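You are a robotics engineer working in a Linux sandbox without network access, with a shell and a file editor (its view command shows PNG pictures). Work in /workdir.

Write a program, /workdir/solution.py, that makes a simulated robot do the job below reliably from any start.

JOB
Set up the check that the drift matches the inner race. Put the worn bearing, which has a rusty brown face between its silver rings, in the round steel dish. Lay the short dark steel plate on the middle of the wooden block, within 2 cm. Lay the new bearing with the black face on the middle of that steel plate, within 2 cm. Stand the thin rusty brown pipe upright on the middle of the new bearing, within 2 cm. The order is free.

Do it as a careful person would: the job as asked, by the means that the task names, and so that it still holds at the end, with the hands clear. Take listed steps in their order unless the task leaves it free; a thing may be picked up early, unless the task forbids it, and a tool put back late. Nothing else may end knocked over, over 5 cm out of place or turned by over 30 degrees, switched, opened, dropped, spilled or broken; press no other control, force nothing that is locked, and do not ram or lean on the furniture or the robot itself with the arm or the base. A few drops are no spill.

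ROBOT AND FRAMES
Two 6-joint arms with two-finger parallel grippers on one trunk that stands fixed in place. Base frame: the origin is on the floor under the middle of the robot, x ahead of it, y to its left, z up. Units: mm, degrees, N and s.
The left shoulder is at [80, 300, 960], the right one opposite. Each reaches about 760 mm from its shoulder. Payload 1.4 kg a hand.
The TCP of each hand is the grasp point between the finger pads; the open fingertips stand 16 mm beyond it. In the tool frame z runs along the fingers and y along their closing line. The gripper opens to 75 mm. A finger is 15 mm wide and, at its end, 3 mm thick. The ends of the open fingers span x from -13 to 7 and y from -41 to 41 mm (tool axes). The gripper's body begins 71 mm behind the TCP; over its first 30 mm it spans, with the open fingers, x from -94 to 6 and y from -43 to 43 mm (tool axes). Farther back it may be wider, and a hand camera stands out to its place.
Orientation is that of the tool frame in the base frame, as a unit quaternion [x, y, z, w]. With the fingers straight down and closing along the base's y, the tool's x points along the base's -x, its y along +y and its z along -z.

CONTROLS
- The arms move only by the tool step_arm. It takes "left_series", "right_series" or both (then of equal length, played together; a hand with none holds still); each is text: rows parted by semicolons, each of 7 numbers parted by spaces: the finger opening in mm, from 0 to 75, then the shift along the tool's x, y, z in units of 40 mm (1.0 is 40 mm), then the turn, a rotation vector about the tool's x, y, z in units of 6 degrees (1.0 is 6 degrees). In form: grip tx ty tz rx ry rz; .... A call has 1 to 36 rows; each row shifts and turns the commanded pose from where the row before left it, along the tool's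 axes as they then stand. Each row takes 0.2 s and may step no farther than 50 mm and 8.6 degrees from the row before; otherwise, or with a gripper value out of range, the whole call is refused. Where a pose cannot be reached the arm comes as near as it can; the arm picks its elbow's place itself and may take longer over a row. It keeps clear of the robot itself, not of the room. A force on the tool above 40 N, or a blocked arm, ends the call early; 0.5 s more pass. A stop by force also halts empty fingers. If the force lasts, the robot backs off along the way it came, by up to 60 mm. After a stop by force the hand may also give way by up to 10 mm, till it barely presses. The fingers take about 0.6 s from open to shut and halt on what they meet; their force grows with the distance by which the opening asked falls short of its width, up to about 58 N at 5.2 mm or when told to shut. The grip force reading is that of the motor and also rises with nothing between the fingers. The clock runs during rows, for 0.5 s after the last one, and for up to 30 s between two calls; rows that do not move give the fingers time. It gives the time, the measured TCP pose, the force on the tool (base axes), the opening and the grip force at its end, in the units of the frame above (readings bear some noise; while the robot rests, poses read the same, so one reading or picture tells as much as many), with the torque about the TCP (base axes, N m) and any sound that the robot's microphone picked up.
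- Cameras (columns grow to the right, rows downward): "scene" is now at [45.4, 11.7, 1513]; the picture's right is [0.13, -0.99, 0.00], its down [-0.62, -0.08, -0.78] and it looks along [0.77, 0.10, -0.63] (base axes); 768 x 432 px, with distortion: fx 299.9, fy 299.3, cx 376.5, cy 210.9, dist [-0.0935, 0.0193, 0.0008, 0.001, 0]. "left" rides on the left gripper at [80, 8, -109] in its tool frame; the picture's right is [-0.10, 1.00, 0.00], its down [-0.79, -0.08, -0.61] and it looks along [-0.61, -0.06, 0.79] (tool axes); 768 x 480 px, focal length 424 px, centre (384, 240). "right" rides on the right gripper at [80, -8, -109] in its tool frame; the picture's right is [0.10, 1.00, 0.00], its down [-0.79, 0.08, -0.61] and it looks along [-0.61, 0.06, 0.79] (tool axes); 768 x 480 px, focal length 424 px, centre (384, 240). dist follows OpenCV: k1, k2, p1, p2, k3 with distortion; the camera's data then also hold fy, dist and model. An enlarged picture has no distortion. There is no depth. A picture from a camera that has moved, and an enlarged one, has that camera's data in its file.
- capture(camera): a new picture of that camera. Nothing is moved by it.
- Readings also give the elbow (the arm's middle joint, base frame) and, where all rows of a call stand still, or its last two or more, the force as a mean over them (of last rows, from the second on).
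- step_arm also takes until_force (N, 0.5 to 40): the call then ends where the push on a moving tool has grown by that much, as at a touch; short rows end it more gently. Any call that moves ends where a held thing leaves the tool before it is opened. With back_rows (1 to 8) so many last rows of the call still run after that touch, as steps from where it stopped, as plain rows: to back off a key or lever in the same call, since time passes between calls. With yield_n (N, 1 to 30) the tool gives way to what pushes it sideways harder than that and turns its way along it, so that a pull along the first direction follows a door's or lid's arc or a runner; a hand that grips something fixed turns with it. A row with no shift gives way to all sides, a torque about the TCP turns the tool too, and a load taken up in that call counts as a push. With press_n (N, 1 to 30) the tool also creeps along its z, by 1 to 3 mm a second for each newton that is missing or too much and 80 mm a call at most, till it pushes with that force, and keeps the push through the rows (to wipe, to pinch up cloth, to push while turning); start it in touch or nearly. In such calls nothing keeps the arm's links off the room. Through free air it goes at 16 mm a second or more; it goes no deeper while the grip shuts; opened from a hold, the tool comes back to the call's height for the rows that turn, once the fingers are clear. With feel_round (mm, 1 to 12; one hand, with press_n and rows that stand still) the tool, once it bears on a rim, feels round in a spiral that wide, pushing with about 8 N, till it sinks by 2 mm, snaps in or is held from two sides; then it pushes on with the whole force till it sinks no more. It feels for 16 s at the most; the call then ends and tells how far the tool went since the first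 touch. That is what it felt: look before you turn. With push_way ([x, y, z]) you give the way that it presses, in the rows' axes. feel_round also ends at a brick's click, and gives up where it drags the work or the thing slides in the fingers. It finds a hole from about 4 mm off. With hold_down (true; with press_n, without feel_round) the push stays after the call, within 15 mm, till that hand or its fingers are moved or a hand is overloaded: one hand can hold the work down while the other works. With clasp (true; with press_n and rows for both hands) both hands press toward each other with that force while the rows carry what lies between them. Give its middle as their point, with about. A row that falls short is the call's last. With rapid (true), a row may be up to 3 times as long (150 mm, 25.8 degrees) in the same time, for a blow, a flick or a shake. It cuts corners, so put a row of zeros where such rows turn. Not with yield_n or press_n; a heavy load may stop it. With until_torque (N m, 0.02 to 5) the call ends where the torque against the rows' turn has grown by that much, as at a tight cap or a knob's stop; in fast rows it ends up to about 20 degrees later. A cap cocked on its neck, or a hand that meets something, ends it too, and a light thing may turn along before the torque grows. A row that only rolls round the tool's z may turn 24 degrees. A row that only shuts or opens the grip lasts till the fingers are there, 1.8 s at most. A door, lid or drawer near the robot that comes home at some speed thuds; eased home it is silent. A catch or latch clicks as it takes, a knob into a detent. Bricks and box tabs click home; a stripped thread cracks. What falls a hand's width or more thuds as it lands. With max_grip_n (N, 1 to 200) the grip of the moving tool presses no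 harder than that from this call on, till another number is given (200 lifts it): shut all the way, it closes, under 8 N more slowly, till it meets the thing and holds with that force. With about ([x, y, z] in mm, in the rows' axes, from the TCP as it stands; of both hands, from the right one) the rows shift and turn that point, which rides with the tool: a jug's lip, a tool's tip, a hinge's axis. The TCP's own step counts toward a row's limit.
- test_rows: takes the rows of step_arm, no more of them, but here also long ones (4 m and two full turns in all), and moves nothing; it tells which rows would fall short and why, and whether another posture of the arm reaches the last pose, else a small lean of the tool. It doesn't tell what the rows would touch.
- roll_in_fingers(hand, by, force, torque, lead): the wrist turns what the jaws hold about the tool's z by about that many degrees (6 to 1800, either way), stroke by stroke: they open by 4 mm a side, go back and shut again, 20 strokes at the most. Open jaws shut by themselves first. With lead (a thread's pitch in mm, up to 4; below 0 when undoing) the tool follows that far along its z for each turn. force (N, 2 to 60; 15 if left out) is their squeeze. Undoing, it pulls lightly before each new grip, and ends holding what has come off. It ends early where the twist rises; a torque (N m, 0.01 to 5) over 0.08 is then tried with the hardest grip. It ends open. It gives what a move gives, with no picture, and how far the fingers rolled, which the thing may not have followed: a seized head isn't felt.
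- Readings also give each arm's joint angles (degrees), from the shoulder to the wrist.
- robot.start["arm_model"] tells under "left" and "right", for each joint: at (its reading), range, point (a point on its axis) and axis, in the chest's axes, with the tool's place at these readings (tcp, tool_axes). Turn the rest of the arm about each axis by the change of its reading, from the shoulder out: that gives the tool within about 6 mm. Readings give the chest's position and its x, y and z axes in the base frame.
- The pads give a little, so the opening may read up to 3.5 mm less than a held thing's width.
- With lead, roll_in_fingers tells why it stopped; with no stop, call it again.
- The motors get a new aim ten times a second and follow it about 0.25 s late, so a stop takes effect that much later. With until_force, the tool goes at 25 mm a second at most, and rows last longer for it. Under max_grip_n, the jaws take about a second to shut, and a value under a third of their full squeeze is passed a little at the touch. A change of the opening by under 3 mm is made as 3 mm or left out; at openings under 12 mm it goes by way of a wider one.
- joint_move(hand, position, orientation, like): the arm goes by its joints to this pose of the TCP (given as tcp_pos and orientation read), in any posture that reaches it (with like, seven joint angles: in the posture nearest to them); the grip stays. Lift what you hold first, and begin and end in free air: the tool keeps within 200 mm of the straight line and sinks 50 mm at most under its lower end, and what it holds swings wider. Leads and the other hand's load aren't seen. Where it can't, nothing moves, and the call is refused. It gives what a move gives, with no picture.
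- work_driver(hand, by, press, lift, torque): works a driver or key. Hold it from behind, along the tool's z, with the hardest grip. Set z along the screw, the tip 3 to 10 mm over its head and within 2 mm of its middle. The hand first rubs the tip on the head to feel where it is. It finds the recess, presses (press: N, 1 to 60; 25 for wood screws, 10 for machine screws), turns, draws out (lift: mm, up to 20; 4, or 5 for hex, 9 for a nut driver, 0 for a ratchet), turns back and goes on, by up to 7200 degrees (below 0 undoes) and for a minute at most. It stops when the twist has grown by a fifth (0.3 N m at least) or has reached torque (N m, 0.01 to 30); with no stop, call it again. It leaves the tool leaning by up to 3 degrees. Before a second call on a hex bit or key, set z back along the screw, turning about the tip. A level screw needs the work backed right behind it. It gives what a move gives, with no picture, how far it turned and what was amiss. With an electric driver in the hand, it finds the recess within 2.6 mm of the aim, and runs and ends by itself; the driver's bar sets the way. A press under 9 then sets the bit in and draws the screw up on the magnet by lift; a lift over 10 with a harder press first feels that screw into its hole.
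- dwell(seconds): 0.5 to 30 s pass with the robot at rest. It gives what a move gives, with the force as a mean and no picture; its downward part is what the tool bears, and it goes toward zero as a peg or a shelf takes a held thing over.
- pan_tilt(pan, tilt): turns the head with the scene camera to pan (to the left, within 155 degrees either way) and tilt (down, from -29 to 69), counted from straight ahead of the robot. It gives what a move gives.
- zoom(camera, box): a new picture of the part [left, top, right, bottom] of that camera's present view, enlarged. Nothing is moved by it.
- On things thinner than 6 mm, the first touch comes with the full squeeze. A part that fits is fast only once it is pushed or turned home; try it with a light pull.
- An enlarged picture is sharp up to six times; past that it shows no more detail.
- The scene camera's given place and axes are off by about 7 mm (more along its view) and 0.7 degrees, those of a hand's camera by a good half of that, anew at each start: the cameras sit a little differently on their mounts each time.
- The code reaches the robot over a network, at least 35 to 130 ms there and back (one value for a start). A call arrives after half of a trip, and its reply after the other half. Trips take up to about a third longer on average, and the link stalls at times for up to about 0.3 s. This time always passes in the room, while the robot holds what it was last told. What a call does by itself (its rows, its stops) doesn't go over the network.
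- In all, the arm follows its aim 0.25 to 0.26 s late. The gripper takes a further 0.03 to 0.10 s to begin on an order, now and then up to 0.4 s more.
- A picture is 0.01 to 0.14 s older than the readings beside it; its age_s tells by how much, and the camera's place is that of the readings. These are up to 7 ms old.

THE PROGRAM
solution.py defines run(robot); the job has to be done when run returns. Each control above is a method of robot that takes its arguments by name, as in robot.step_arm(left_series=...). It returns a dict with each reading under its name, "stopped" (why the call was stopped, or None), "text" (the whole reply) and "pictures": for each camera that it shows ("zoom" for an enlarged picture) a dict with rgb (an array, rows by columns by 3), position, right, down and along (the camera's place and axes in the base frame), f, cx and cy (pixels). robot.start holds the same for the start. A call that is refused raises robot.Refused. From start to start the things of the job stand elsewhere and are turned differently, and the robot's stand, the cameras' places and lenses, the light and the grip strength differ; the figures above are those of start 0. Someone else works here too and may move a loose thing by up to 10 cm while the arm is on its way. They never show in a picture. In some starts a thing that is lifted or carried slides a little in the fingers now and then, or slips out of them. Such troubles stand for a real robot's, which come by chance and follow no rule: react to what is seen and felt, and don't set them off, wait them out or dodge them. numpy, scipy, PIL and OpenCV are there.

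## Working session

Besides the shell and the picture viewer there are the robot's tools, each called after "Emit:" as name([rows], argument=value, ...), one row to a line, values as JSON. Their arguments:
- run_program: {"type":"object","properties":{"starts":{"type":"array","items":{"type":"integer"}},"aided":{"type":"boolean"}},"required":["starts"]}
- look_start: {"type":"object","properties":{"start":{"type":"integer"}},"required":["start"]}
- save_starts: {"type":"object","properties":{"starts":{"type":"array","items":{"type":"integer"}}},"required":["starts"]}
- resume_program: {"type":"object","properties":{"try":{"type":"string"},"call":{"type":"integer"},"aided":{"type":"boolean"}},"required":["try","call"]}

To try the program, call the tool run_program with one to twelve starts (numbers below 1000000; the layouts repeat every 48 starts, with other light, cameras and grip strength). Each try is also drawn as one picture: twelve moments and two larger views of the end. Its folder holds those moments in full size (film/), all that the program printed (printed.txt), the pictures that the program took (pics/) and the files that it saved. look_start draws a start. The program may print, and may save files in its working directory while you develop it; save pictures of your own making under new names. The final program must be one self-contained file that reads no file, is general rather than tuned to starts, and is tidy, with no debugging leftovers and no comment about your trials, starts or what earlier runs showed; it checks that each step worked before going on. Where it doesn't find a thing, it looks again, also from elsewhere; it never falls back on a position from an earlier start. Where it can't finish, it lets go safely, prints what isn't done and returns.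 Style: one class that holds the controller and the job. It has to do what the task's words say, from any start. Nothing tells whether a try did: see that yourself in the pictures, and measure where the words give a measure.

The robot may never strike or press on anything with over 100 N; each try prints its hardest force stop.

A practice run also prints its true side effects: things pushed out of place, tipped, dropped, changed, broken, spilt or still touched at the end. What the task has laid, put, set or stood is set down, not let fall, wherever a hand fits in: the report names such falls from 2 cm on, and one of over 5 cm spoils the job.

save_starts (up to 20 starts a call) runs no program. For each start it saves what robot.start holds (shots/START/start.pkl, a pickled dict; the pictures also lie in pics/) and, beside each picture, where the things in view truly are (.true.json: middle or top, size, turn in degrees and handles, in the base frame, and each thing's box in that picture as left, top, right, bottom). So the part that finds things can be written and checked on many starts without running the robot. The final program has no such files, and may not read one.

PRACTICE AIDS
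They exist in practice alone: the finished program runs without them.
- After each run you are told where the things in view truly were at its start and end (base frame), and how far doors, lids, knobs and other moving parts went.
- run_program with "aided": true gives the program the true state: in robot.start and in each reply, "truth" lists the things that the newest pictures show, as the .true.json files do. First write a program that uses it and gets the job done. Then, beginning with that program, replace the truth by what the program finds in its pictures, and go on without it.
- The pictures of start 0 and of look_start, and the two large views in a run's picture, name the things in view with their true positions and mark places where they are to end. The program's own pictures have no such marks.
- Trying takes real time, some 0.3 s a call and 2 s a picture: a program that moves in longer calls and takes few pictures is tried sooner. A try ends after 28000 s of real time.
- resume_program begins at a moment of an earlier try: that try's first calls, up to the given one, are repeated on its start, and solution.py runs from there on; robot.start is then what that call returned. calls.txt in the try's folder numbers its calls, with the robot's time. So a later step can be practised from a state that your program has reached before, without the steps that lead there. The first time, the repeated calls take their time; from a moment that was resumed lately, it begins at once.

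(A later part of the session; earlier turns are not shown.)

```bash
cd /workdir && ls && cat final.sh && wc -l src/*.py && cat runs/053_start253/log.txt | head -150
```

```text
an1.py
an2.py
an3.py
an4.py
an5.py
cand_b.py
chk.py
data.py
dev.py
dr.py
ed.py
ex.sh
f1.txt
f2.txt
feas.py
final.sh
final_a.py
fing.py
fing2.py
fing3.py
kin.py
lab.py
lg.sh
loc.pkl
loc.py
loc2.py
mk.sh
mont.py
pics
rp.py
rs.sh
runs
sd.py
sd2.py
sd3.py
sd4.py
sd5.py
sd6.py
shots
solution.py
src
src_v1
src_v2
src_v3
src_v4
src_v5
src_v6
src_v7
st.sh
start0
sv.py
sz.py
t1.py
t10.py
t11.py
t12.py
t13.py
t14.py
t15.py
t16.py
t17.py
t18.py
t19.py
t2.py
t20.py
t21.py
t22.py
t23.py
t24.py
t3.py
t4.py
t5.py
t6.py
t7.py
t8.py
t9.py
tab.py
v
xr.sh
#!/bin/sh
cd /workdir && python3 - <<'EOT'
import glob,re
s=''.join(open(f).read() for f in sorted(glob.glob('src/[a-f]_*.py')))
s=s.replace('''    def note(self, *what):
        pass

''','')
s=re.sub(r'(?m)^ *self\.note\(.*\n','',s)
s=s.rstrip('\n')+'\n\n\ndef run(robot):\n    DriftCheck(robot).run()\n'
open('solution.py','w').write(s)
EOT
python3 -c "import solution"; python3 -m pyflakes solution.py 2>/dev/null; wc -l solution.py
  331 src/a_head.py
  148 src/b_vision.py
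  142 src/c_hand.py
   54 src/collect.py
  279 src/d_scene.py
  280 src/e_plan.py
  325 src/f_job.py
   15 src/x_base.py
   38 src/x_touch.py
   70 src/z_dev.py
 1682 total
 12  11.7 offset -0.5182842041720352
 16  11.7 survey edge 478.64263533590264 block 0.55 [ 617 -145  879] dish 0.47 [565 139 881] plate 0.59 [ 511 -137  866] new 0.66 [550  -6 866] worn 0.57 [633  -9 866] pipe 0.52 [ 525 -277  873]
 18  33.0   located block 0.65 tw [-0.4 -0.6  0.5] sh [-7.6  0.5  1.2] q [39 35 57 59 90  0]
 21  47.1   located block 0.62 tw [-1.7  1.8  0.8] sh [-6.9 -7.1  0.8] q [15 33 61 58 90  0]
 22  55.1 MOVE worn left 4 goal
 24  66.9   located worn 0.67 tw [-1.   0.2  0.6] sh [-10.9  -0.2   1.8] q [ 33  47  56  31 107  16]
 27  73.4   located worn 0.06 tw [-1.   0.2  0.6] sh [-10.9  -0.2   1.8] q [ 31  61  42  27 104  15]
 27  73.4 PRINT Looking again: the worn isn't seen where it was.
 34  85.5 survey edge 478.64263533590264 block 0.59 [ 618 -145  879] dish 0.53 [565 139 881] plate 0.63 [ 511 -136  866] new 0.70 [550  -6 866] worn 0.62 [590 -54 866] pipe 0.56 [ 523 -277  873]
 34  85.5 MOVE plate right 4 goal
 36 104.6   located plate 0.57 tw [-0.8 -0.4  1.9] sh [ -2.5 -11.    2.3] q [  7  41  57  74  56 -80]
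 39 110.7   located plate 0.62 tw [-1.1 -0.1  1.9] sh [ -2.2 -12.1   0.3] q [ 14  40  68  58  59 -75]
 43 116.6   touch asked 6 gone -0.0 above 3.0 thing [ 510.5 -143.1  878.5] z [-0.  31.1] Fz 2.9
 44 117.6   touch asked 6 gone 0.7 above 2.4 thing [ 510.4 -143.1  877.8] z [-0.3 31. ] Fz 4.8
 45 118.6   touch asked 5 gone 0.8 above 1.6 thing [ 510.6 -143.1  877.1] z [-0.3 31. ] Fz 5.5
 46 119.6   touch asked 5 gone -0.2 above 1.8 thing [ 510.5 -142.8  877.2] z [-0.4 31.1] Fz 8.3
 46 119.6   closing err [-0.7 -0.5 -1.2] [-0.2  0.6 -0. ] F [-3.0, -0.9, 8.3] q [ 14  44  69  58  59 -74]
 50 124.5   hold plate 0.60 step [ 0.1  0.3 -0.1  0.3  0.3 -0.2] at [ 1.4  0.3 13.9] gap 37.7 
 52 129.8   located block 0.60 tw [-0.9  1.7  1.5] sh [-9.1 -6.3 -1.9] q [16 34 65 48 88 -5]
 52 129.8   hold plate 0.72 step [-0.   0.1  0.1  0.  -0.   0.1] at [ 1.4  0.4 14. ] gap 37.7 
 56 136.6   located block 0.61 tw [-1.   2.4  1. ] sh [-7.7 -3.1 -3.7] q [16 52 45 47 88 -5]
 56 136.6   hold plate 0.66 step [-0.1  0.   0.1  0.  -0.   0.1] at [ 1.3  0.4 14.1] gap 37.7 
 59 140.5   hover err [ 1.6 -0.  13.3] [ 0.3 -0.7  0.1] F [15.2, 4.3, -0.2] q [15 50 48 46 88 -5]
 60 142.3   touch asked 16 gone 1.9 above 11.5 thing [ 619.4 -145.2  915.5] z [-0.6 -0.2] Fz -0.6
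 61 143.9   touch asked 14 gone 10.6 above 0.8 thing [ 618.9 -144.5  904.8] z [0.4 0.1] Fz -1.9
 62 145.1   released thing [ 626.3 -143.2  910.3] z [-1.4 -0.5 57.3] F [1.8, 1.1, 1.1]
 68 153.0 survey edge 478.64263533590264 block 0.64 [ 618 -145  879] dish 0.52 [565 139 881] plate 0.69 [ 618 -146  904] new 0.71 [550  -6 866] worn 0.65 [590 -54 866] pipe 0.57 [ 523 -277  873]
 68 153.0 MOVE new right 4 goal
 70 167.2   located new 0.62 tw [-1.2  1.4  1.2] sh [ -7.1 -11.3  -1.5] q [ 29  36  67  42  85 -10]
 74 174.2   located new 0.59 tw [-0.6  2.1  1.6] sh [ -6.2 -11.3  -4.1] q [31 45 64 30 86 -9]
 78 179.8   touch asked 7 gone 2.0 above 1.8 thing [544.5  -8.8 877.1] z [25.6 21.4] Fz 1.7
 79 180.7   touch asked 5 gone -0.2 above 2.0 thing [544.7  -9.  877.3] z [25.5 21.3] Fz 2.7
 80 181.7   touch asked 5 gone -0.2 above 2.2 thing [544.9  -8.6 877.5] z [25.5 21.4] Fz 5.7
 81 182.7   touch asked 5 gone 1.0 above 1.3 thing [545.9 -10.4 876.5] z [25.5 21.3] Fz 6.3
 81 182.7   closing err [ 0.8 -0.5 -1.7] [-0.3  0.4 -0.2] F [-4.1, -0.7, 6.3] q [31 48 64 30 85 -9]
 85 187.6   hold new 0.62 step [-1.3 -0.1  1.8 -0.  -0.  -0. ] at [ 0.8 -0.1 15.4] gap 38.6 
 87 190.7   located block 0.58 tw [-1.3  1.4  1.4] sh [-8.8 -3.8 -1.8] q [16 31 69 41 87 -5]
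 87 190.7   hold new 0.74 step [ 0.   0.2 -0.2 -0.  -0.   0. ] at [ 0.8  0.1 15.3] gap 38.6 
 91 196.9   located block 0.56 tw [-1.5  1.8  1.2] sh [-7.8 -4.2 -2.6] q [15 47 52 42 89 -5]
 91 196.9   hold new 0.71 step [ 0.2  0.2 -0.4 -0.   0.   0. ] at [ 1.   0.4 14.8] gap 38.6 
 92 198.5   hover err [-0.2 -0.9 10.5] [ 0.1 -0.8  0.1] F [1.1, 0.5, 0.1] q [15 47 54 41 89 -5]
 93 200.1   touch asked 13 gone 9.9 above 0.6 thing [ 618.7 -147.5  916.6] z [0.1 0.2] Fz 0.0
 94 201.3   released thing [ 619.1 -147.4  917.2] z [ 0.   0.2 57.3] F [-3.5, -0.4, 0.6]
100 209.2 survey edge 478.64263533590264 block 0.64 [ 617 -145  879] dish 0.51 [565 139 881] plate 0.73 [ 618 -147  904] new 0.64 [ 618 -148  916] worn 0.66 [590 -54 866] pipe 0.57 [ 523 -277  873]
100 209.2 MOVE worn left 7 goal
102 221.8   located worn 0.65 tw [-0.7  0.   0.5] sh [-8.6  4.9  1.7] q [32 43 62 31 84 -5]
105 227.3   located worn 0.58 tw [-0.9 -0.2  1.1] sh [-8.2  5.   0. ] q [32 58 46 28 84 -5]
110 233.5   touch asked 6 gone 0.1 above 2.6 thing [583.4 -48.9 876.9] z [ 30.9 -26. ] Fz 2.3
111 234.4   touch asked 6 gone -0.0 above 2.6 thing [583.4 -49.  876.9] z [ 30.9 -26. ] Fz 4.0
112 235.4   touch asked 6 gone 0.0 above 2.6 thing [582.9 -49.7 876.9] z [ 30.9 -26. ] Fz 6.3
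113 236.4   touch asked 4 gone 0.4 above 2.2 thing [583.6 -49.1 876.5] z [ 30.9 -26. ] Fz 6.1
113 236.4   closing err [ 0.  -0.1 -0.8] [-0.   0.2  0.1] F [-0.3, 0.0, 6.1] q [32 61 45 30 84 -4]
117 241.9   hold worn 0.67 step [ 0.4 -0.1 -0.7 -0.  -0.   0. ] at [ 3.  -0.1 12.7] gap 38.9 
119 246.0   located dish 0.51 tw [ 0.4 -1.2 -0.3] sh [-15.1  -3.3   5. ] q [ 16  15 103  15  86  -1]
119 246.0   hold worn 0.69 step [-0.1 -0.2  0.2  0.  -0.  -0. ] at [ 2.8 -0.3 12.9] gap 38.9 
124 252.7   hover err [ 1.  -0.4 11. ] [-0. -1.  0.] F [-3.6, 2.6, -0.3] q [16 32 91 12 88 -3]
125 254.3   touch asked 14 gone 8.3 above 2.7 thing [566.1 139.1 882.8] z [-0.3 -0. ] Fz 0.5
126 255.7   touch asked 11 gone 0.7 above 2.1 thing [568.9 137.7 882.2] z [-0.8  0.1] Fz 4.0
127 256.9   released thing [569.8 138.8 883.3] z [-1.  -0.  57.3] F [-3.0, 1.1, 3.6]
134 266.0 survey edge 478.64263533590264 block 0.64 [ 617 -145  879] dish 0.57 [565 139 881] plate 0.73 [ 618 -147  904] new 0.65 [ 618 -148  916] worn 0.51 [571 140 880] pipe 0.57 [ 523 -277  873]
134 266.0 MOVE pipe right 20 ('via', array([ 523.6, -300. ]), np.float64(-110.0))
136 276.0   located pipe 0.57 tw [-1.4  2.6  1.5] sh [-3.  -1.9  4.1] q [ 4 28 76 59 91 -2]
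139 280.8   located pipe 0.55 tw [-1.2  2.5  1.4] sh [-6.7 -3.3  2.4] q [ 4 35 76 47 91 -3]
147 289.4   touch asked 10 gone 0.3 above 7.1 thing [ 519.1 -276.1  879.8] z [14.3  1.2] Fz 6.4
148 290.8   touch asked 10 gone 0.2 above 6.9 thing [ 519.9 -276.9  879.6] z [14.3  1.2] Fz 10.0
148 290.8   closing err [0.7 0.1 0.9] [-0.1  0.5  0.1] F [-2.9, -0.2, 10.0] q [ 4 40 73 50 91 -3]
152 295.9   hold pipe 0.53 step [1.3 0.2 0.2 0.  0.1 0.1] at [0.6 0.2 6.3] gap 23.5 
154 302.1   hover err [ 7.4 -8.2 16.7] [ 2.7 -3.4 -0.3] F [-4.7, 1.3, -1.6] q [  0  41  67  62  74 -71]
155 304.1   touch asked 20 gone 5.8 above 10.9 thing [ 532.3 -307.   884. ] z [-19.7 -53.7] Fz 4.2
156 305.4   touch asked 12 gone 7.9 above 3.0 thing [ 532.9 -307.1  876. ] z [-19.8 -53.7] Fz 2.3
157 306.6   touch asked 9 gone 0.7 above 2.2 thing [ 533.1 -306.7  875.3] z [-19.8 -53.7] Fz 5.9
158 308.6   released thing [ 532.9 -305.1  877.3] z [-19.6 -53.8  -2.3] F [0.1, -0.3, 0.5]
165 318.8 survey edge 478.64263533590264 block 0.63 [ 617 -145  879] dish 0.57 [565 139 881] plate 0.74 [ 618 -147  904] new 0.64 [ 618 -148  916] worn 0.50 [571 140 880] pipe 0.57 [ 532 -299  873]
165 318.8 MOVE pipe right 7 goal
167 329.7   located pipe 0.64 tw [1.5 1.1 1.6] sh [ 1.3 -6.1  4. ] q [ -5  45  58  70  64 105]
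170 334.2   located pipe 0.67 tw [1.8 0.4 1.7] sh [ 1.9 -1.2  4.8] q [-10  43  72  60  61 100]
175 341.3   touch asked 11 gone 0.0 above 7.6 thing [ 542.7 -273.4  883.1] z [ 5.1 29.5] Fz 2.5
176 342.7   touch asked 10 gone 0.6 above 7.0 thing [ 542.6 -272.5  882.5] z [ 5.1 30.2] Fz 6.4
176 342.7   closing err [1.3 1.3 1. ] [ 1.8 -0.2  0.1] F [-3.4, -0.3, 6.4] q [-12  47  73  60  58  99]
180 347.9   hold pipe 0.60 step [ 1.7  0.5 -0.5 -0.  -3.   0.1] at [-26.9   0.5  -7.9] gap 23.8 
181 355.0 PRINT Looking again: the right arm was stopped: stopped in row 30 (right hand): the held thing left the tool; the commanded pose is now the measured one.
190 362.9 survey edge 478.64263533590264 block 0.64 [ 618 -145  879] dish 0.57 [565 139 881] plate 0.73 [ 618 -147  904] new 0.63 [ 618 -148  916] worn 0.49 [571 141 880] pipe 0.13 MISSING
192 400.6   located worn 0.64 tw [-1.4 -1.4 -1.6] sh [-21.4 -16.2   6.3] q [-10   9  67  77  90   0]
194 404.8   located worn 0.55 tw [ 0.8  2.7 -0.4] sh [ 0.7 -6.  17.8] q [25 27 42 85 87 -5]
197 413.7   located block 0.58 tw [-1.2  1.3  1.1] sh [-8.1 -2.2  2.8] q [-8  2 75 72 92  0]
199 418.6   located dish 0.45 tw [-1.3  5.3  0.8] sh [ 1.8 -8.5 18.2] q [29 23 48 80 91 -1]
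204 425.0   tumbled pipe 0.55 [ 531.  -174.9  934.8] [-17.7 -49.6  21.7]
204 425.0 survey edge 478.64263533590264 block 0.64 [ 618 -145  879] dish 0.57 [565 139 881] plate 0.73 [ 618 -147  904] new 0.64 [ 618 -148  916] worn 0.49 [571 141 880] pipe 0.26 [ 531 -175  935]
204 425.0 MOVE pipe right 16 goal
206 495.0   located pipe 0.13 tw [1.8 0.4 1.7] sh [ 1.9 -1.2  4.8] q [ 10  25  79  49  81 111]
206 495.0 PRINT Looking again: the pipe isn't seen where it was.
214 504.3   tumbled pipe 0.35 [ 546.8 -135.2  945.8] [-27.6  38.7  31.6]
214 504.3 survey edge 478.64263533590264 block 0.60 [ 616 -145  879] dish 0.56 [565 139 881] plate 0.72 [ 618 -147  904] new 0.63 [ 618 -148  916] worn 0.48 [571 140 880] pipe 0.16 MISSING
216 542.6   located worn 0.63 tw [-0.4 -0.4 -0.7] sh [-11.9 -10.4   4. ] q [-9  8 68 77 91  0]
218 547.2   located worn 0.53 tw [ 0.2  3.4 -0.4] sh [  4.8 -10.1  16.9] q [27 24 46 82 89 -3]
221 556.4   located block 0.59 tw [-1.2  1.7  1.4] sh [-10.1  -1.7   5.1] q [-8  3 74 73 92  0]
223 561.5   located worn 0.30 tw [-1.3  5.3  0.8] sh [ 1.8 -8.5 18.2] q [29 22 50 78 91 -1]
228 568.1 survey edge 478.64263533590264 block 0.60 [ 616 -145  879] dish 0.56 [565 139 881] plate 0.71 [ 618 -147  904] new 0.63 [ 618 -148  916] worn 0.47 [571 141 880] pipe 0.47 [ 556 -176  873]
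228 568.1 MOVE pipe right 31 ('DRAG', array([  12.3, -109.3,    0. ]))
230 638.1   located pipe 0.52 tw [ 3.5 -1.3  0.5] sh [-10.5   2.2   6.8] q [ 15   6 118  -2  92   0]
233 643.5   located pipe 0.40 tw [ 2.6 -0.5  1.5] sh [-6.4 -1.7 12.2] q [ 15  20 113 -11  96   6]
237 649.4   closing err [-0.1 -0.3  4.9] [ 0.1 -0.7 -0.3] F [-2.2, -0.8, 0.9] q [ 16  23 115 -13  98   6]
238 656.4   closing err [ 27.9 -89.4 -11.1] [ 4.2 -4.9  6.5] F [-4.0, 6.0, 5.2] q [  0  27 116 -24  76  -4]
247 664.5   tumbled pipe 0.36 [ 547.3 -135.2  944.8] [-27.5  38.9  31.4]
247 664.5 survey edge 478.64263533590264 block 0.67 [ 617 -145  879] dish 0.57 [565 139 881] plate 0.73 [ 618 -147  904] new 0.64 [ 618 -148  916] worn 0.48 [571 141 880] pipe 0.26 MISSING
249 703.0   located worn 0.64 tw [-0.2 -0.2 -0.3] sh [-8.  -9.9  3.9] q [-11   7  69  76  89  -2]
251 707.9   located worn 0.57 tw [ 0.4  2.9 -0.7] sh [ 2.6 -9.5 17.8] q [27 23 48 81 89 -2]
254 717.1   located block 0.58 tw [-1.4  1.8  1.2] sh [-6.7 -4.   5.6] q [-8  4 72 74 92  0]
256 722.4   located worn 0.29 tw [-1.3  5.3  0.8] sh [ 1.8 -8.5 18.2] q [30 21 52 77 92  0]
261 729.3   tumbled pipe 0.36 [ 547.  -135.2  945.1] [-27.6  38.7  31.4]
261 729.3 survey edge 478.64263533590264 block 0.67 [ 617 -145  879] dish 0.57 [565 139 881] plate 0.73 [ 618 -147  904] new 0.64 [ 618 -148  916] worn 0.48 [571 140 880] pipe 0.22 MISSING
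261 729.3 PRINT Not done: the pipe isn't seen in its place on the new.
261 729.3 end real 1578
```

```bash
cd /workdir && ls runs/053_start253 runs/053_start253/film && cat runs/053_start253/calls.txt | cut -c1-200 | tail -80
```

```text
runs/053_start253:
calls.txt
d016_survey0.jpg
d016_survey1.jpg
d018_loc_block.jpg
d021_loc_block.jpg
d024_loc_worn.jpg
d027_loc_worn.jpg
d034_survey0.jpg
d034_survey1.jpg
d036_loc_plate.jpg
d039_loc_plate.jpg
d050_hold0_plate.jpg
d052_hold0_plate.jpg
d052_loc_block.jpg
d056_hold0_plate.jpg
d056_loc_block.jpg
d068_survey0.jpg
d068_survey1.jpg
d070_loc_new.jpg
d074_loc_new.jpg
d085_hold0_new.jpg
d087_hold0_new.jpg
d087_loc_block.jpg
d091_hold0_new.jpg
d091_loc_block.jpg
d100_survey0.jpg
d100_survey1.jpg
d102_loc_worn.jpg
d105_loc_worn.jpg
d117_hold0_worn.jpg
d119_hold0_worn.jpg
d119_loc_dish.jpg
d134_survey0.jpg
d134_survey1.jpg
d136_loc_pipe.jpg
d139_loc_pipe.jpg
d152_hold0_pipe.jpg
d165_survey0.jpg
d165_survey1.jpg
d167_loc_pipe.jpg
d170_loc_pipe.jpg
d180_hold0_pipe.jpg
d190_survey0.jpg
d190_survey1.jpg
d192_loc_worn.jpg
d194_loc_worn.jpg
d197_loc_block.jpg
d199_loc_dish.jpg
d204_survey0.jpg
d204_survey1.jpg
d204_survey2.jpg
d204_survey3.jpg
d206_loc_pipe.jpg
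d214_survey0.jpg
d214_survey1.jpg
d216_loc_worn.jpg
d218_loc_worn.jpg
d221_loc_block.jpg
d223_loc_worn.jpg
d228_survey0.jpg
d228_survey1.jpg
d228_survey2.jpg
d228_survey3.jpg
d230_loc_pipe.jpg
d233_loc_pipe.jpg
d247_survey0.jpg
d247_survey1.jpg
d249_loc_worn.jpg
d251_loc_worn.jpg
d254_loc_block.jpg
d256_loc_worn.jpg
d261_survey0.jpg
d261_survey1.jpg
d261_survey2.jpg
d261_survey3.jpg
film
film.png
log.txt
pics
printed.txt
solution.py

runs/053_start253/film:
00_0s.png
01_26s.png
02_67s.png
03_92s.png
04_124s.png
05_167s.png
06_222s.png
07_281s.png
08_348s.png
09_459s.png
10_603s.png
11_766s.png
182 356.2 s step_arm
183 358.4 s step_arm
184 362.9 s step_arm
185 363.0 s zoom
186 363.1 s zoom
187 367.5 s zoom
188 367.7 s zoom
189 397.8 s zoom
190 397.9 s zoom
191 400.6 s step_arm
192 400.7 s capture
193 404.8 s step_arm
194 404.9 s capture
195 411.1 s step_arm
196 413.7 s step_arm
197 413.8 s capture
198 418.6 s step_arm
199 418.6 s capture
200 425.0 s step_arm
201 429.4 s zoom
202 429.6 s zoom
203 459.3 s zoom
204 459.5 s zoom
205 495.0 s step_arm
206 495.1 s capture
207 499.2 s step_arm
208 504.3 s step_arm
209 504.4 s zoom
210 504.5 s zoom
211 509.4 s zoom
212 509.6 s zoom
213 539.7 s zoom
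214 539.9 s zoom
215 542.6 s step_arm
216 542.6 s capture
217 547.2 s step_arm
218 547.3 s capture
219 553.8 s step_arm
220 556.4 s step_arm
221 556.5 s capture
222 561.5 s step_arm
223 561.6 s capture
224 568.1 s step_arm
225 573.2 s zoom
226 573.3 s zoom
227 603.4 s zoom
228 603.6 s zoom
229 638.1 s step_arm
230 638.2 s capture
231 642.4 s step_arm
232 643.5 s step_arm
233 643.5 s capture
234 645.5 s step_arm
235 646.7 s step_arm
236 647.9 s step_arm
237 649.4 s step_arm
238 656.4 s step_arm
239 658.6 s step_arm
240 660.4 s step_arm
241 664.5 s step_arm
242 664.6 s zoom
243 664.7 s zoom
244 670.0 s zoom
245 670.2 s zoom
246 700.2 s zoom
247 700.4 s zoom
248 703.0 s step_arm
249 703.0 s capture
250 707.9 s step_arm
251 707.9 s capture
252 714.6 s step_arm
253 717.1 s step_arm
254 717.2 s capture
255 722.4 s step_arm
256 722.5 s capture
257 729.3 s step_arm
258 735.3 s zoom
259 735.5 s zoom
260 765.5 s zoom
261 765.8 s zoom
```

View /workdir/runs/053_start253/film.png

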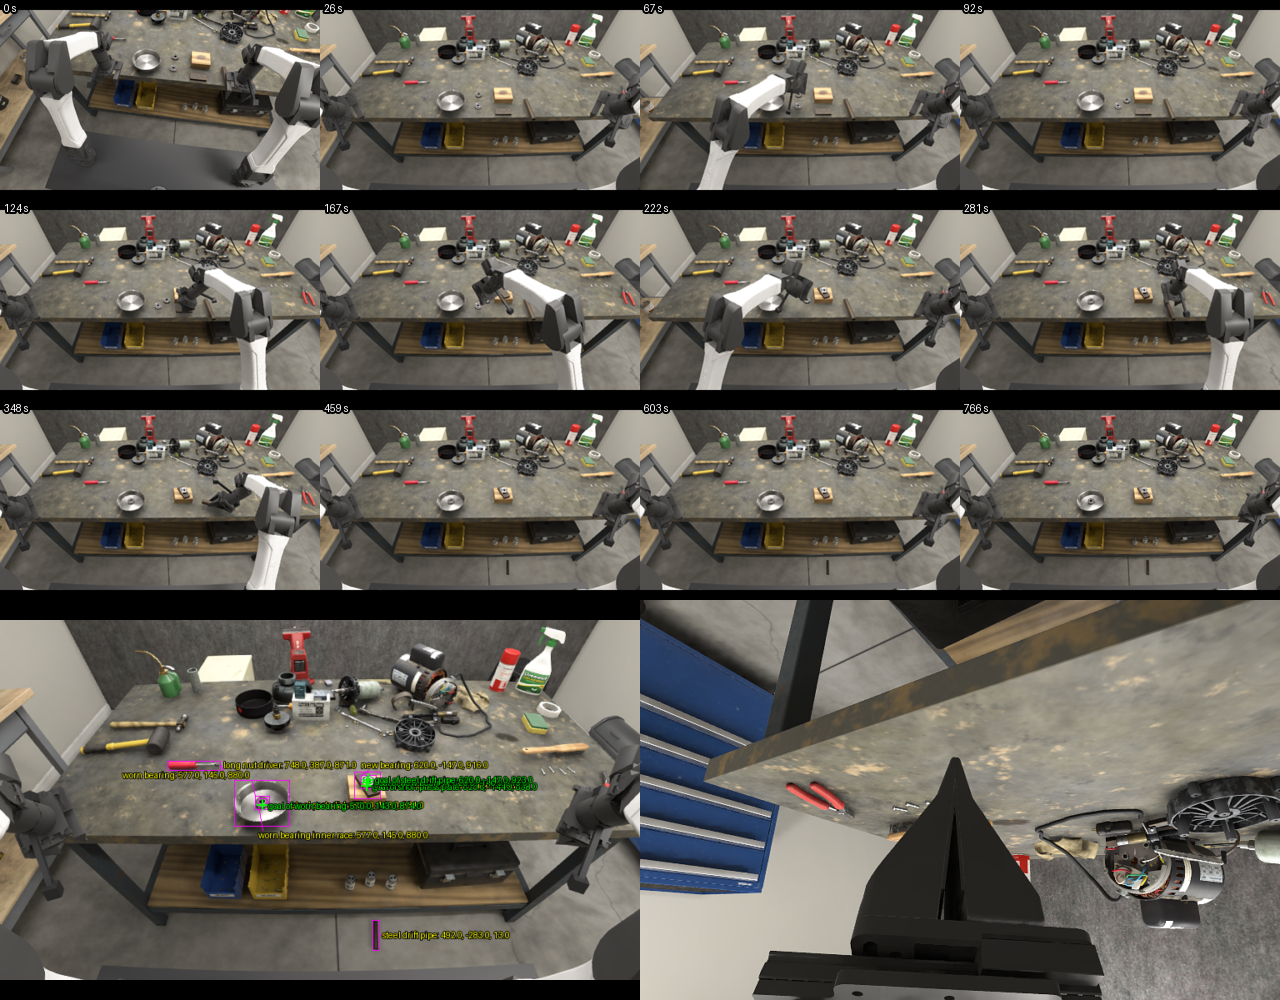

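```bash
cd /workdir && python3 mont.py v/m.png 2 0.9 runs/053_start253/d170_loc_pipe.jpg runs/053_start253/d180_hold0_pipe.jpg runs/053_start253/d190_survey0.jpg runs/053_start253/d190_survey1.jpg; cat src/f_job.py
```

```text
    # ---------------------------------------------------------------- handling

    def gap(self, arm):
        return self.now[arm.hand + "_finger_gap"]

    def check_grip(self, arm):
        if arm.held and self.gap(arm) < 8:
            raise RuntimeError(f"the {arm.held} has left the {arm.hand} hand")

    def sight(self, arm, target=None, doubt=0, helper=None):
        """Find the hand's place beside the target, or beside what hides that; check its hold."""
        view = self.hand_view(arm)
        self.check_grip(arm)
        if target:
            before = [name for name in ("block", "dish") if name in self.things.keys() - {target}
                      and self.hides(name, view, self.place(target), 6)]
            if not any(self.locate(arm, view, name, doubt) for name in (target, *before)):
                raise RuntimeError(f"the {target} isn't seen where it was")
        if helper and (side := self.side_view(helper, arm)):
            self.see_lean(arm, [view, side])
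        elif arm.held:
            self.see_hold(arm, view)

    def hover(self, arm, joints, height):
        """Settle that much above the tool's place at these joints."""
        above = self.raised(arm, joints, height)
        if np.abs(above - self.joints(arm)).max() > 25:
            self.travel(arm, above, 12)
        self.settle(arm, self.true_pose(arm, above), (1.5, 1.5, 4), 4)

    def approach(self, arm, name, options):
        """Bring the hand just over a thing, looking from afar and from near by.

        Each look changes the map, so the options are weighed anew; a new posture counts against
        them, as the arm's error differs there. Return the tool's pose and the option's number."""
        def choose(inertia=0.1):
            return self.cheapest(arm, name, options(), inertia)

        self.travel(arm, self.view_joints(arm, choose(0.02)[1], 45, 65))
        self.sight(arm, name, min(1.4, 0.8 + 0.2 * self.mishaps[name]))
        self.travel(arm, self.raised(arm, choose()[1], 40), 12)
        self.hover(arm, choose()[1], 32)
        self.sight(arm, name, 0.3)
        tool, joints, number = choose()
        self.hover(arm, joints, 24)
        return tool, number

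    def touch_down(self, arm, level, further=0):
        """Lower the tool to a level, and further in short steps, or until the hand is held up.

        The command may run ahead by some slack; most of it where the shoulder has yet to start."""
        slack = 28 if arm.held else 17
        while slack > 0 and (gap := self.true_pose(arm)[2, 3] - level) > 1.5 - further:
            asked = min(max(gap, further / 3) + 3, slack + 4)
            gone = -self.lift(arm, -asked, 4)
            self.note("touch", arm, asked, gone, level)
            slack = 8 if gone > 5 else slack - (asked - gone)

    def pick(self, arm, name, onward):
        """Take a thing up; onward is what each of its holds will cost later on."""
        def options():
            poses, extra = self.grasps(name, holds)
            return self.reach(arm, name, (poses, extra + onward), holds, self.under(name), 0.5)

        holds = self.holds(name)[0]
        arm.opening = self.opening_for(name)
        tool, number = self.approach(arm, name, options)
        self.lift(arm, 0.8 * (tool - self.true_pose(arm))[2, 3], 5)
        self.settle(arm, tool, (2, 2, 2))
        if self.place(name)[2] < BENCH + 15:
            self.touch_down(arm, tool[2, 3] - (6 if name == "pipe" else 3))
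        self.note("closing", arm, tool)
        there = self.true_pose(arm)
        if there[2, 3] > tool[2, 3] + 7:
            raise RuntimeError(f"the fingers were held up above the {name}")
        if not -5 < self.grip(arm, 0) - 2 * HALF[name][1] < 3:
            self.grip(arm, self.opening_for(name))
            raise RuntimeError(f"the fingers didn't close on the {name}")
        there[2, 3] = tool[2, 3]
        arm.held, arm.hold = name, holds[number % len(holds)]
        self.fallen.discard(name)
        arm.hold[::2, 3] = (np.linalg.inv(there) @ self.things.pop(name))[::2, 3]
        self.rise(arm, 25)
        self.sight(arm)

    def drag(self, arm, name, shift):
        """Draw a thing over the bench with the shut fingertips: on its top, or from behind."""
        arm.opening = 30.0
        tool, _ = self.approach(arm, name, lambda: self.drags(arm, name, shift, margin=0.5))
        self.grip(arm, 0)
        if self.rolls(name, shift):
            self.touch_down(arm, tool[2, 3])
        else:
            self.lift(arm, 0.7 * (tool - self.true_pose(arm))[2, 3], 5)
            self.settle(arm, self.pose(place=(0, 0, 4)) @ tool, (2, 2, 3))
        self.note("closing", arm, tool)
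        axes, length = self.true_pose(arm)[:3, :3], np.linalg.norm(shift)
        press = {} if self.rolls(name, shift) else {"press_n": 6, "push_way": (-axes[2]).tolist()}
        rows = np.zeros((10 + int(length / 5), 6))  # it presses first; the arm trails by 20 mm
        rows[5:, :3] = shift * (1 + 20 / length) @ axes / 40 / (len(rows) - 5)
        self.play(arm, rows, **press)
        self.note("closing", arm, tool)
        self.rise(arm, 35)

    def let_go(self, arm):
        """Open the fingers and take the hand away; from the standing pipe, gently and backward."""
        self.check_grip(arm)
        name, arm.held = arm.held, None
        self.things[name] = self.at_rest(name, self.true_pose(arm) @ arm.hold)
        if name == "pipe" and self.things[name][2, 2] > 0.5:
            self.grip(arm, 0, force=2)
            self.grip(arm, self.gap(arm) + 4, force=2)
            self.note("released", arm, name)
            self.grip(arm, 75)
            back = self.pose(place=np.outer(np.linspace(0, -70, 8), (0, 0, 1)))
            self.follow(arm, self.inverse(arm, self.true_pose(arm) @ back)[0], 7)
        else:
            self.grip(arm, self.opening_for(name))
            self.note("released", arm, name)
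        self.rise(arm, 35)

    def aim(self, arm, aside=(0, 0, 0)):
        """The tool's pose and the joints that set the held thing down in its place, or aside."""
        poses, cost = self.goals(arm, arm.held)
        return self.choose(arm, (self.pose(place=aside) @ poses, cost),
                           self.may_touch(arm.held, GOAL[arm.held]))

    def lower(self, arm, further=0, aside=(0, 0, 0)):
        """Lower the held thing onto its place."""
        tool, joints = self.aim(arm, aside)
        self.hover(arm, joints, 13)
        self.note("hover", arm, tool)
        self.touch_down(arm, tool[2, 3], further)

    def put(self, arm):
        """Set the held thing down in its place for the job."""
        name = arm.held
        if name == "pipe":
            step_back = 90, 25, 43 - np.degrees(np.arcsin(-arm.hold[2, 2]))
        else:
            step_back = 55, 50
        self.travel(arm, self.view_joints(arm, self.aim(arm)[1], *step_back))
        doubt = min(1.4, 0.9 + 0.2 * self.mishaps[name])
        self.sight(arm, "dish" if name == "worn" else "block", doubt)
        self.travel(arm, self.raised(arm, self.aim(arm)[1], 35), 15)
        self.hover(arm, self.aim(arm)[1], 20)
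        if name == "pipe":
            self.stand(arm)
        elif name == "worn":
            self.lower(arm, further=24)
        else:
            self.sight(arm, "block", 0.3)
            self.lower(arm)
        self.let_go(arm)

    def stand(self, arm):
        """Set the pipe on the new bearing until it is seen to stand true, with its weight on it.

        The soft arm tends to skid the same way each time, so each new try aims against the miss."""
        helper = self.arms[1 - HANDS.index(arm.hand)]
        helper = helper if self.watch(helper, arm) else None
        self.sight(arm, "new", 0.3, helper)
        aside = np.zeros(3)
        for allowed in (3.3, 3.7, 4.2, 4.8, 5.5):
            self.hover(arm, self.aim(arm, aside)[1], 20)
            self.sight(arm, "new", 0.3, helper)
            self.lower(arm, aside=aside)
            self.move(arm, self.joints(arm) + PIPE_SAG, 3)
            self.sight(arm, "new", 0.3, helper)
            miss, unsteadiness = self.footing(arm)
            if unsteadiness < allowed:
                return
            aside[:2] = np.clip(aside - 0.6 * miss.clip(-7, 7), -7, 7)[:2]
            self.move(arm, self.joints(arm) - PIPE_SAG, 3)
            self.rise(arm, 22)
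        raise RuntimeError("the pipe wouldn't stand true")

    def footing(self, arm):
        """Where the held pipe's foot is from its place, and how unsteady it is (mm plus degrees).

        Ahead counts most, as the opening fingers keep the pipe from rocking sideways."""
        tool = self.true_pose(arm)
        pipe = tool @ arm.hold
        seat = self.place("new") + (0, 0, HALF["new"][2])
        miss = pipe[:3, 3] - HALF["pipe"][2] * pipe[:3, 2] - seat
        ahead = self.turn("Z", self.heading(tool[:3, 2]))
        astray = np.abs(miss @ ahead)
        astray[:2] += np.degrees(np.abs(pipe[:3, 2] @ ahead))[:2]
        self.note("stands", arm, miss @ ahead, pipe[:3, 2] @ ahead, ahead)
        return miss, np.linalg.norm(astray * (1.4, 0.6, 0.6))

    def put_aside(self, arm, spot=None):
        """Lay the held thing on this spot of the bench, or on the best of the free ones."""
        name = arm.held
        if spot is None:
            choices = self.at_spots(name, self.free_spots(name))
        else:
            choices = self.alike(name, spot)
        tool, joints = self.choose(arm, choices, (name,))
        self.travel(arm, self.raised(arm, joints, 35), 15)
        self.hover(arm, joints, 16)
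        self.note("hover", arm, tool)
        self.touch_down(arm, tool[2, 3], further=18)
        self.let_go(arm)

    def set_down(self, arm):
        """Lower the held thing where the hand waits, until it rests, and let go of it."""
        self.park(arm)
        self.touch_down(arm, BENCH)
        self.let_go(arm)

    # ---------------------------------------------------------------- the job

    def is_placed(self, name):
        """Whether a thing is seen in its place. One that is hard to take again has more leeway."""
        if name not in self.things or GOAL[name] not in self.things:
            return False
        off_middle = np.linalg.norm((self.place(name) - self.place(GOAL[name]))[:2])
        if name == "worn":
            return off_middle < 60
        allowed = 18 if name == "pipe" or self.load(name) else 14
        return (off_middle < allowed and GOAL[name] in self.under(name)
                and self.things[name][2, 2] > 0.995)

    def undone(self):
        """The things that aren't in their places, or lie on one that isn't."""
        undone = []
        for name in GOAL:
            if GOAL[name] in undone or not self.is_placed(name):
                undone.append(name)
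        return undone

    def is_ready(self, name):
        """Whether a thing's place is ready for it."""
        onto = GOAL[name]
        return onto in self.things and onto not in self.undone() and not self.load(onto) - {name}

    def recover(self):
        """After a mishap: open a hand that has lost its hold, and raise the hands."""
        for arm in self.arms:
            if arm.held and self.gap(arm) < 8:
                self.fallen.add(arm.held)
                self.grip(arm, self.opening_for(arm.held))
                arm.held = None
            if np.abs(self.joints(arm) - PARK).max() > 8:
                self.rise(arm, 35)

    def next_move(self):
        """Map the bench and make the next move; return whether there was one to make."""
        self.survey()
        for arm in self.arms:
            if arm.held:
                self.note("still holding", arm.held)
                self.busy_with, arm.tries = arm.held, arm.tries + 1
                if arm.tries < 3 and arm.onto and self.is_ready(arm.held):
                    self.put(arm)
                elif arm.tries < 5:
                    self.put_aside(arm)
                else:
                    self.set_down(arm)
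                return True
        for arm in self.arms:
            if not arm.mount_errors and "block" in self.things:
                self.look_at(arm, self.place("block"), 90, 130)
                self.park(arm)
        free = [name for name in self.undone() if name in self.things and not self.load(name)
                and self.moves[name] < MOST_MOVES]
        astray = {name for name in free if self.foot(name)[2] > BENCH + 5}
        ready = {name for name in free if name not in astray and self.is_ready(name)}
        # What lies astray on another thing goes first; the pipe goes last, as it is easily upset.
        for names in (() if self.missing() else astray, ready - {"pipe"}, ready & {"pipe"}):
            if self.move_one(sorted(names)):
                return True
        return False

    def move_one(self, names):
        """Move the one of these things that is easiest to move; return whether one could be."""
        moves = [self.plan(name, self.is_ready(name)) for name in names]
        if all(move.stuck or np.isinf(move.cost) for move in moves):
            drags = [self.plan_drag(move.name) for move in moves
                     if move.stuck and self.foot(move.name)[2] < BENCH + 5]
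            moves = [drag for drag in drags if np.isfinite(drag.cost)] or moves
        move = min(moves, key=lambda move: move.cost + 10 * self.mishaps[move.name], default=None)
        if move is None or np.isinf(move.cost):
            return False
        self.note("move", move)
        arm, self.busy_with = move.arm, move.name
        self.moves[move.name] += 1
        if hasattr(move, "shift"):
            self.drag(arm, move.name, move.shift)
            return True
        arm.onto, arm.tries = GOAL[move.name] if move.spot is None else None, 0
        self.pick(arm, move.name, move.onward)
        if arm.onto:
            self.put(arm)
        else:
            self.put_aside(arm, move.spot)
        return True

    def attempt(self, step):
        """Return what a step returns. Where it goes wrong, tell so, recover and return True."""
        try:
            return step()
        except (RuntimeError, ValueError, self.robot.Refused) as trouble:
            print(f"Looking again: {trouble}.")
            self.mishaps[self.busy_with] += 1
        with suppress(RuntimeError, self.robot.Refused):
            self.recover()
        return True

    def wind_up(self):
        """Empty the hands, take them out of the way and look at the result."""
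        for arm in self.arms:
            if arm.held:
                self.set_down(arm)
        self.survey()

    def run(self):
        """Do the job, one checked move after another."""
        self.attempt(self.recover)
        if all(self.attempt(self.next_move) for _ in range(MOST_MOVES * len(GOAL))):
            all(self.attempt(self.wind_up) for _ in range(3))
        for name in self.undone():
            print(f"Not done: the {name} isn't seen in its place on the {GOAL[name]}.")
```

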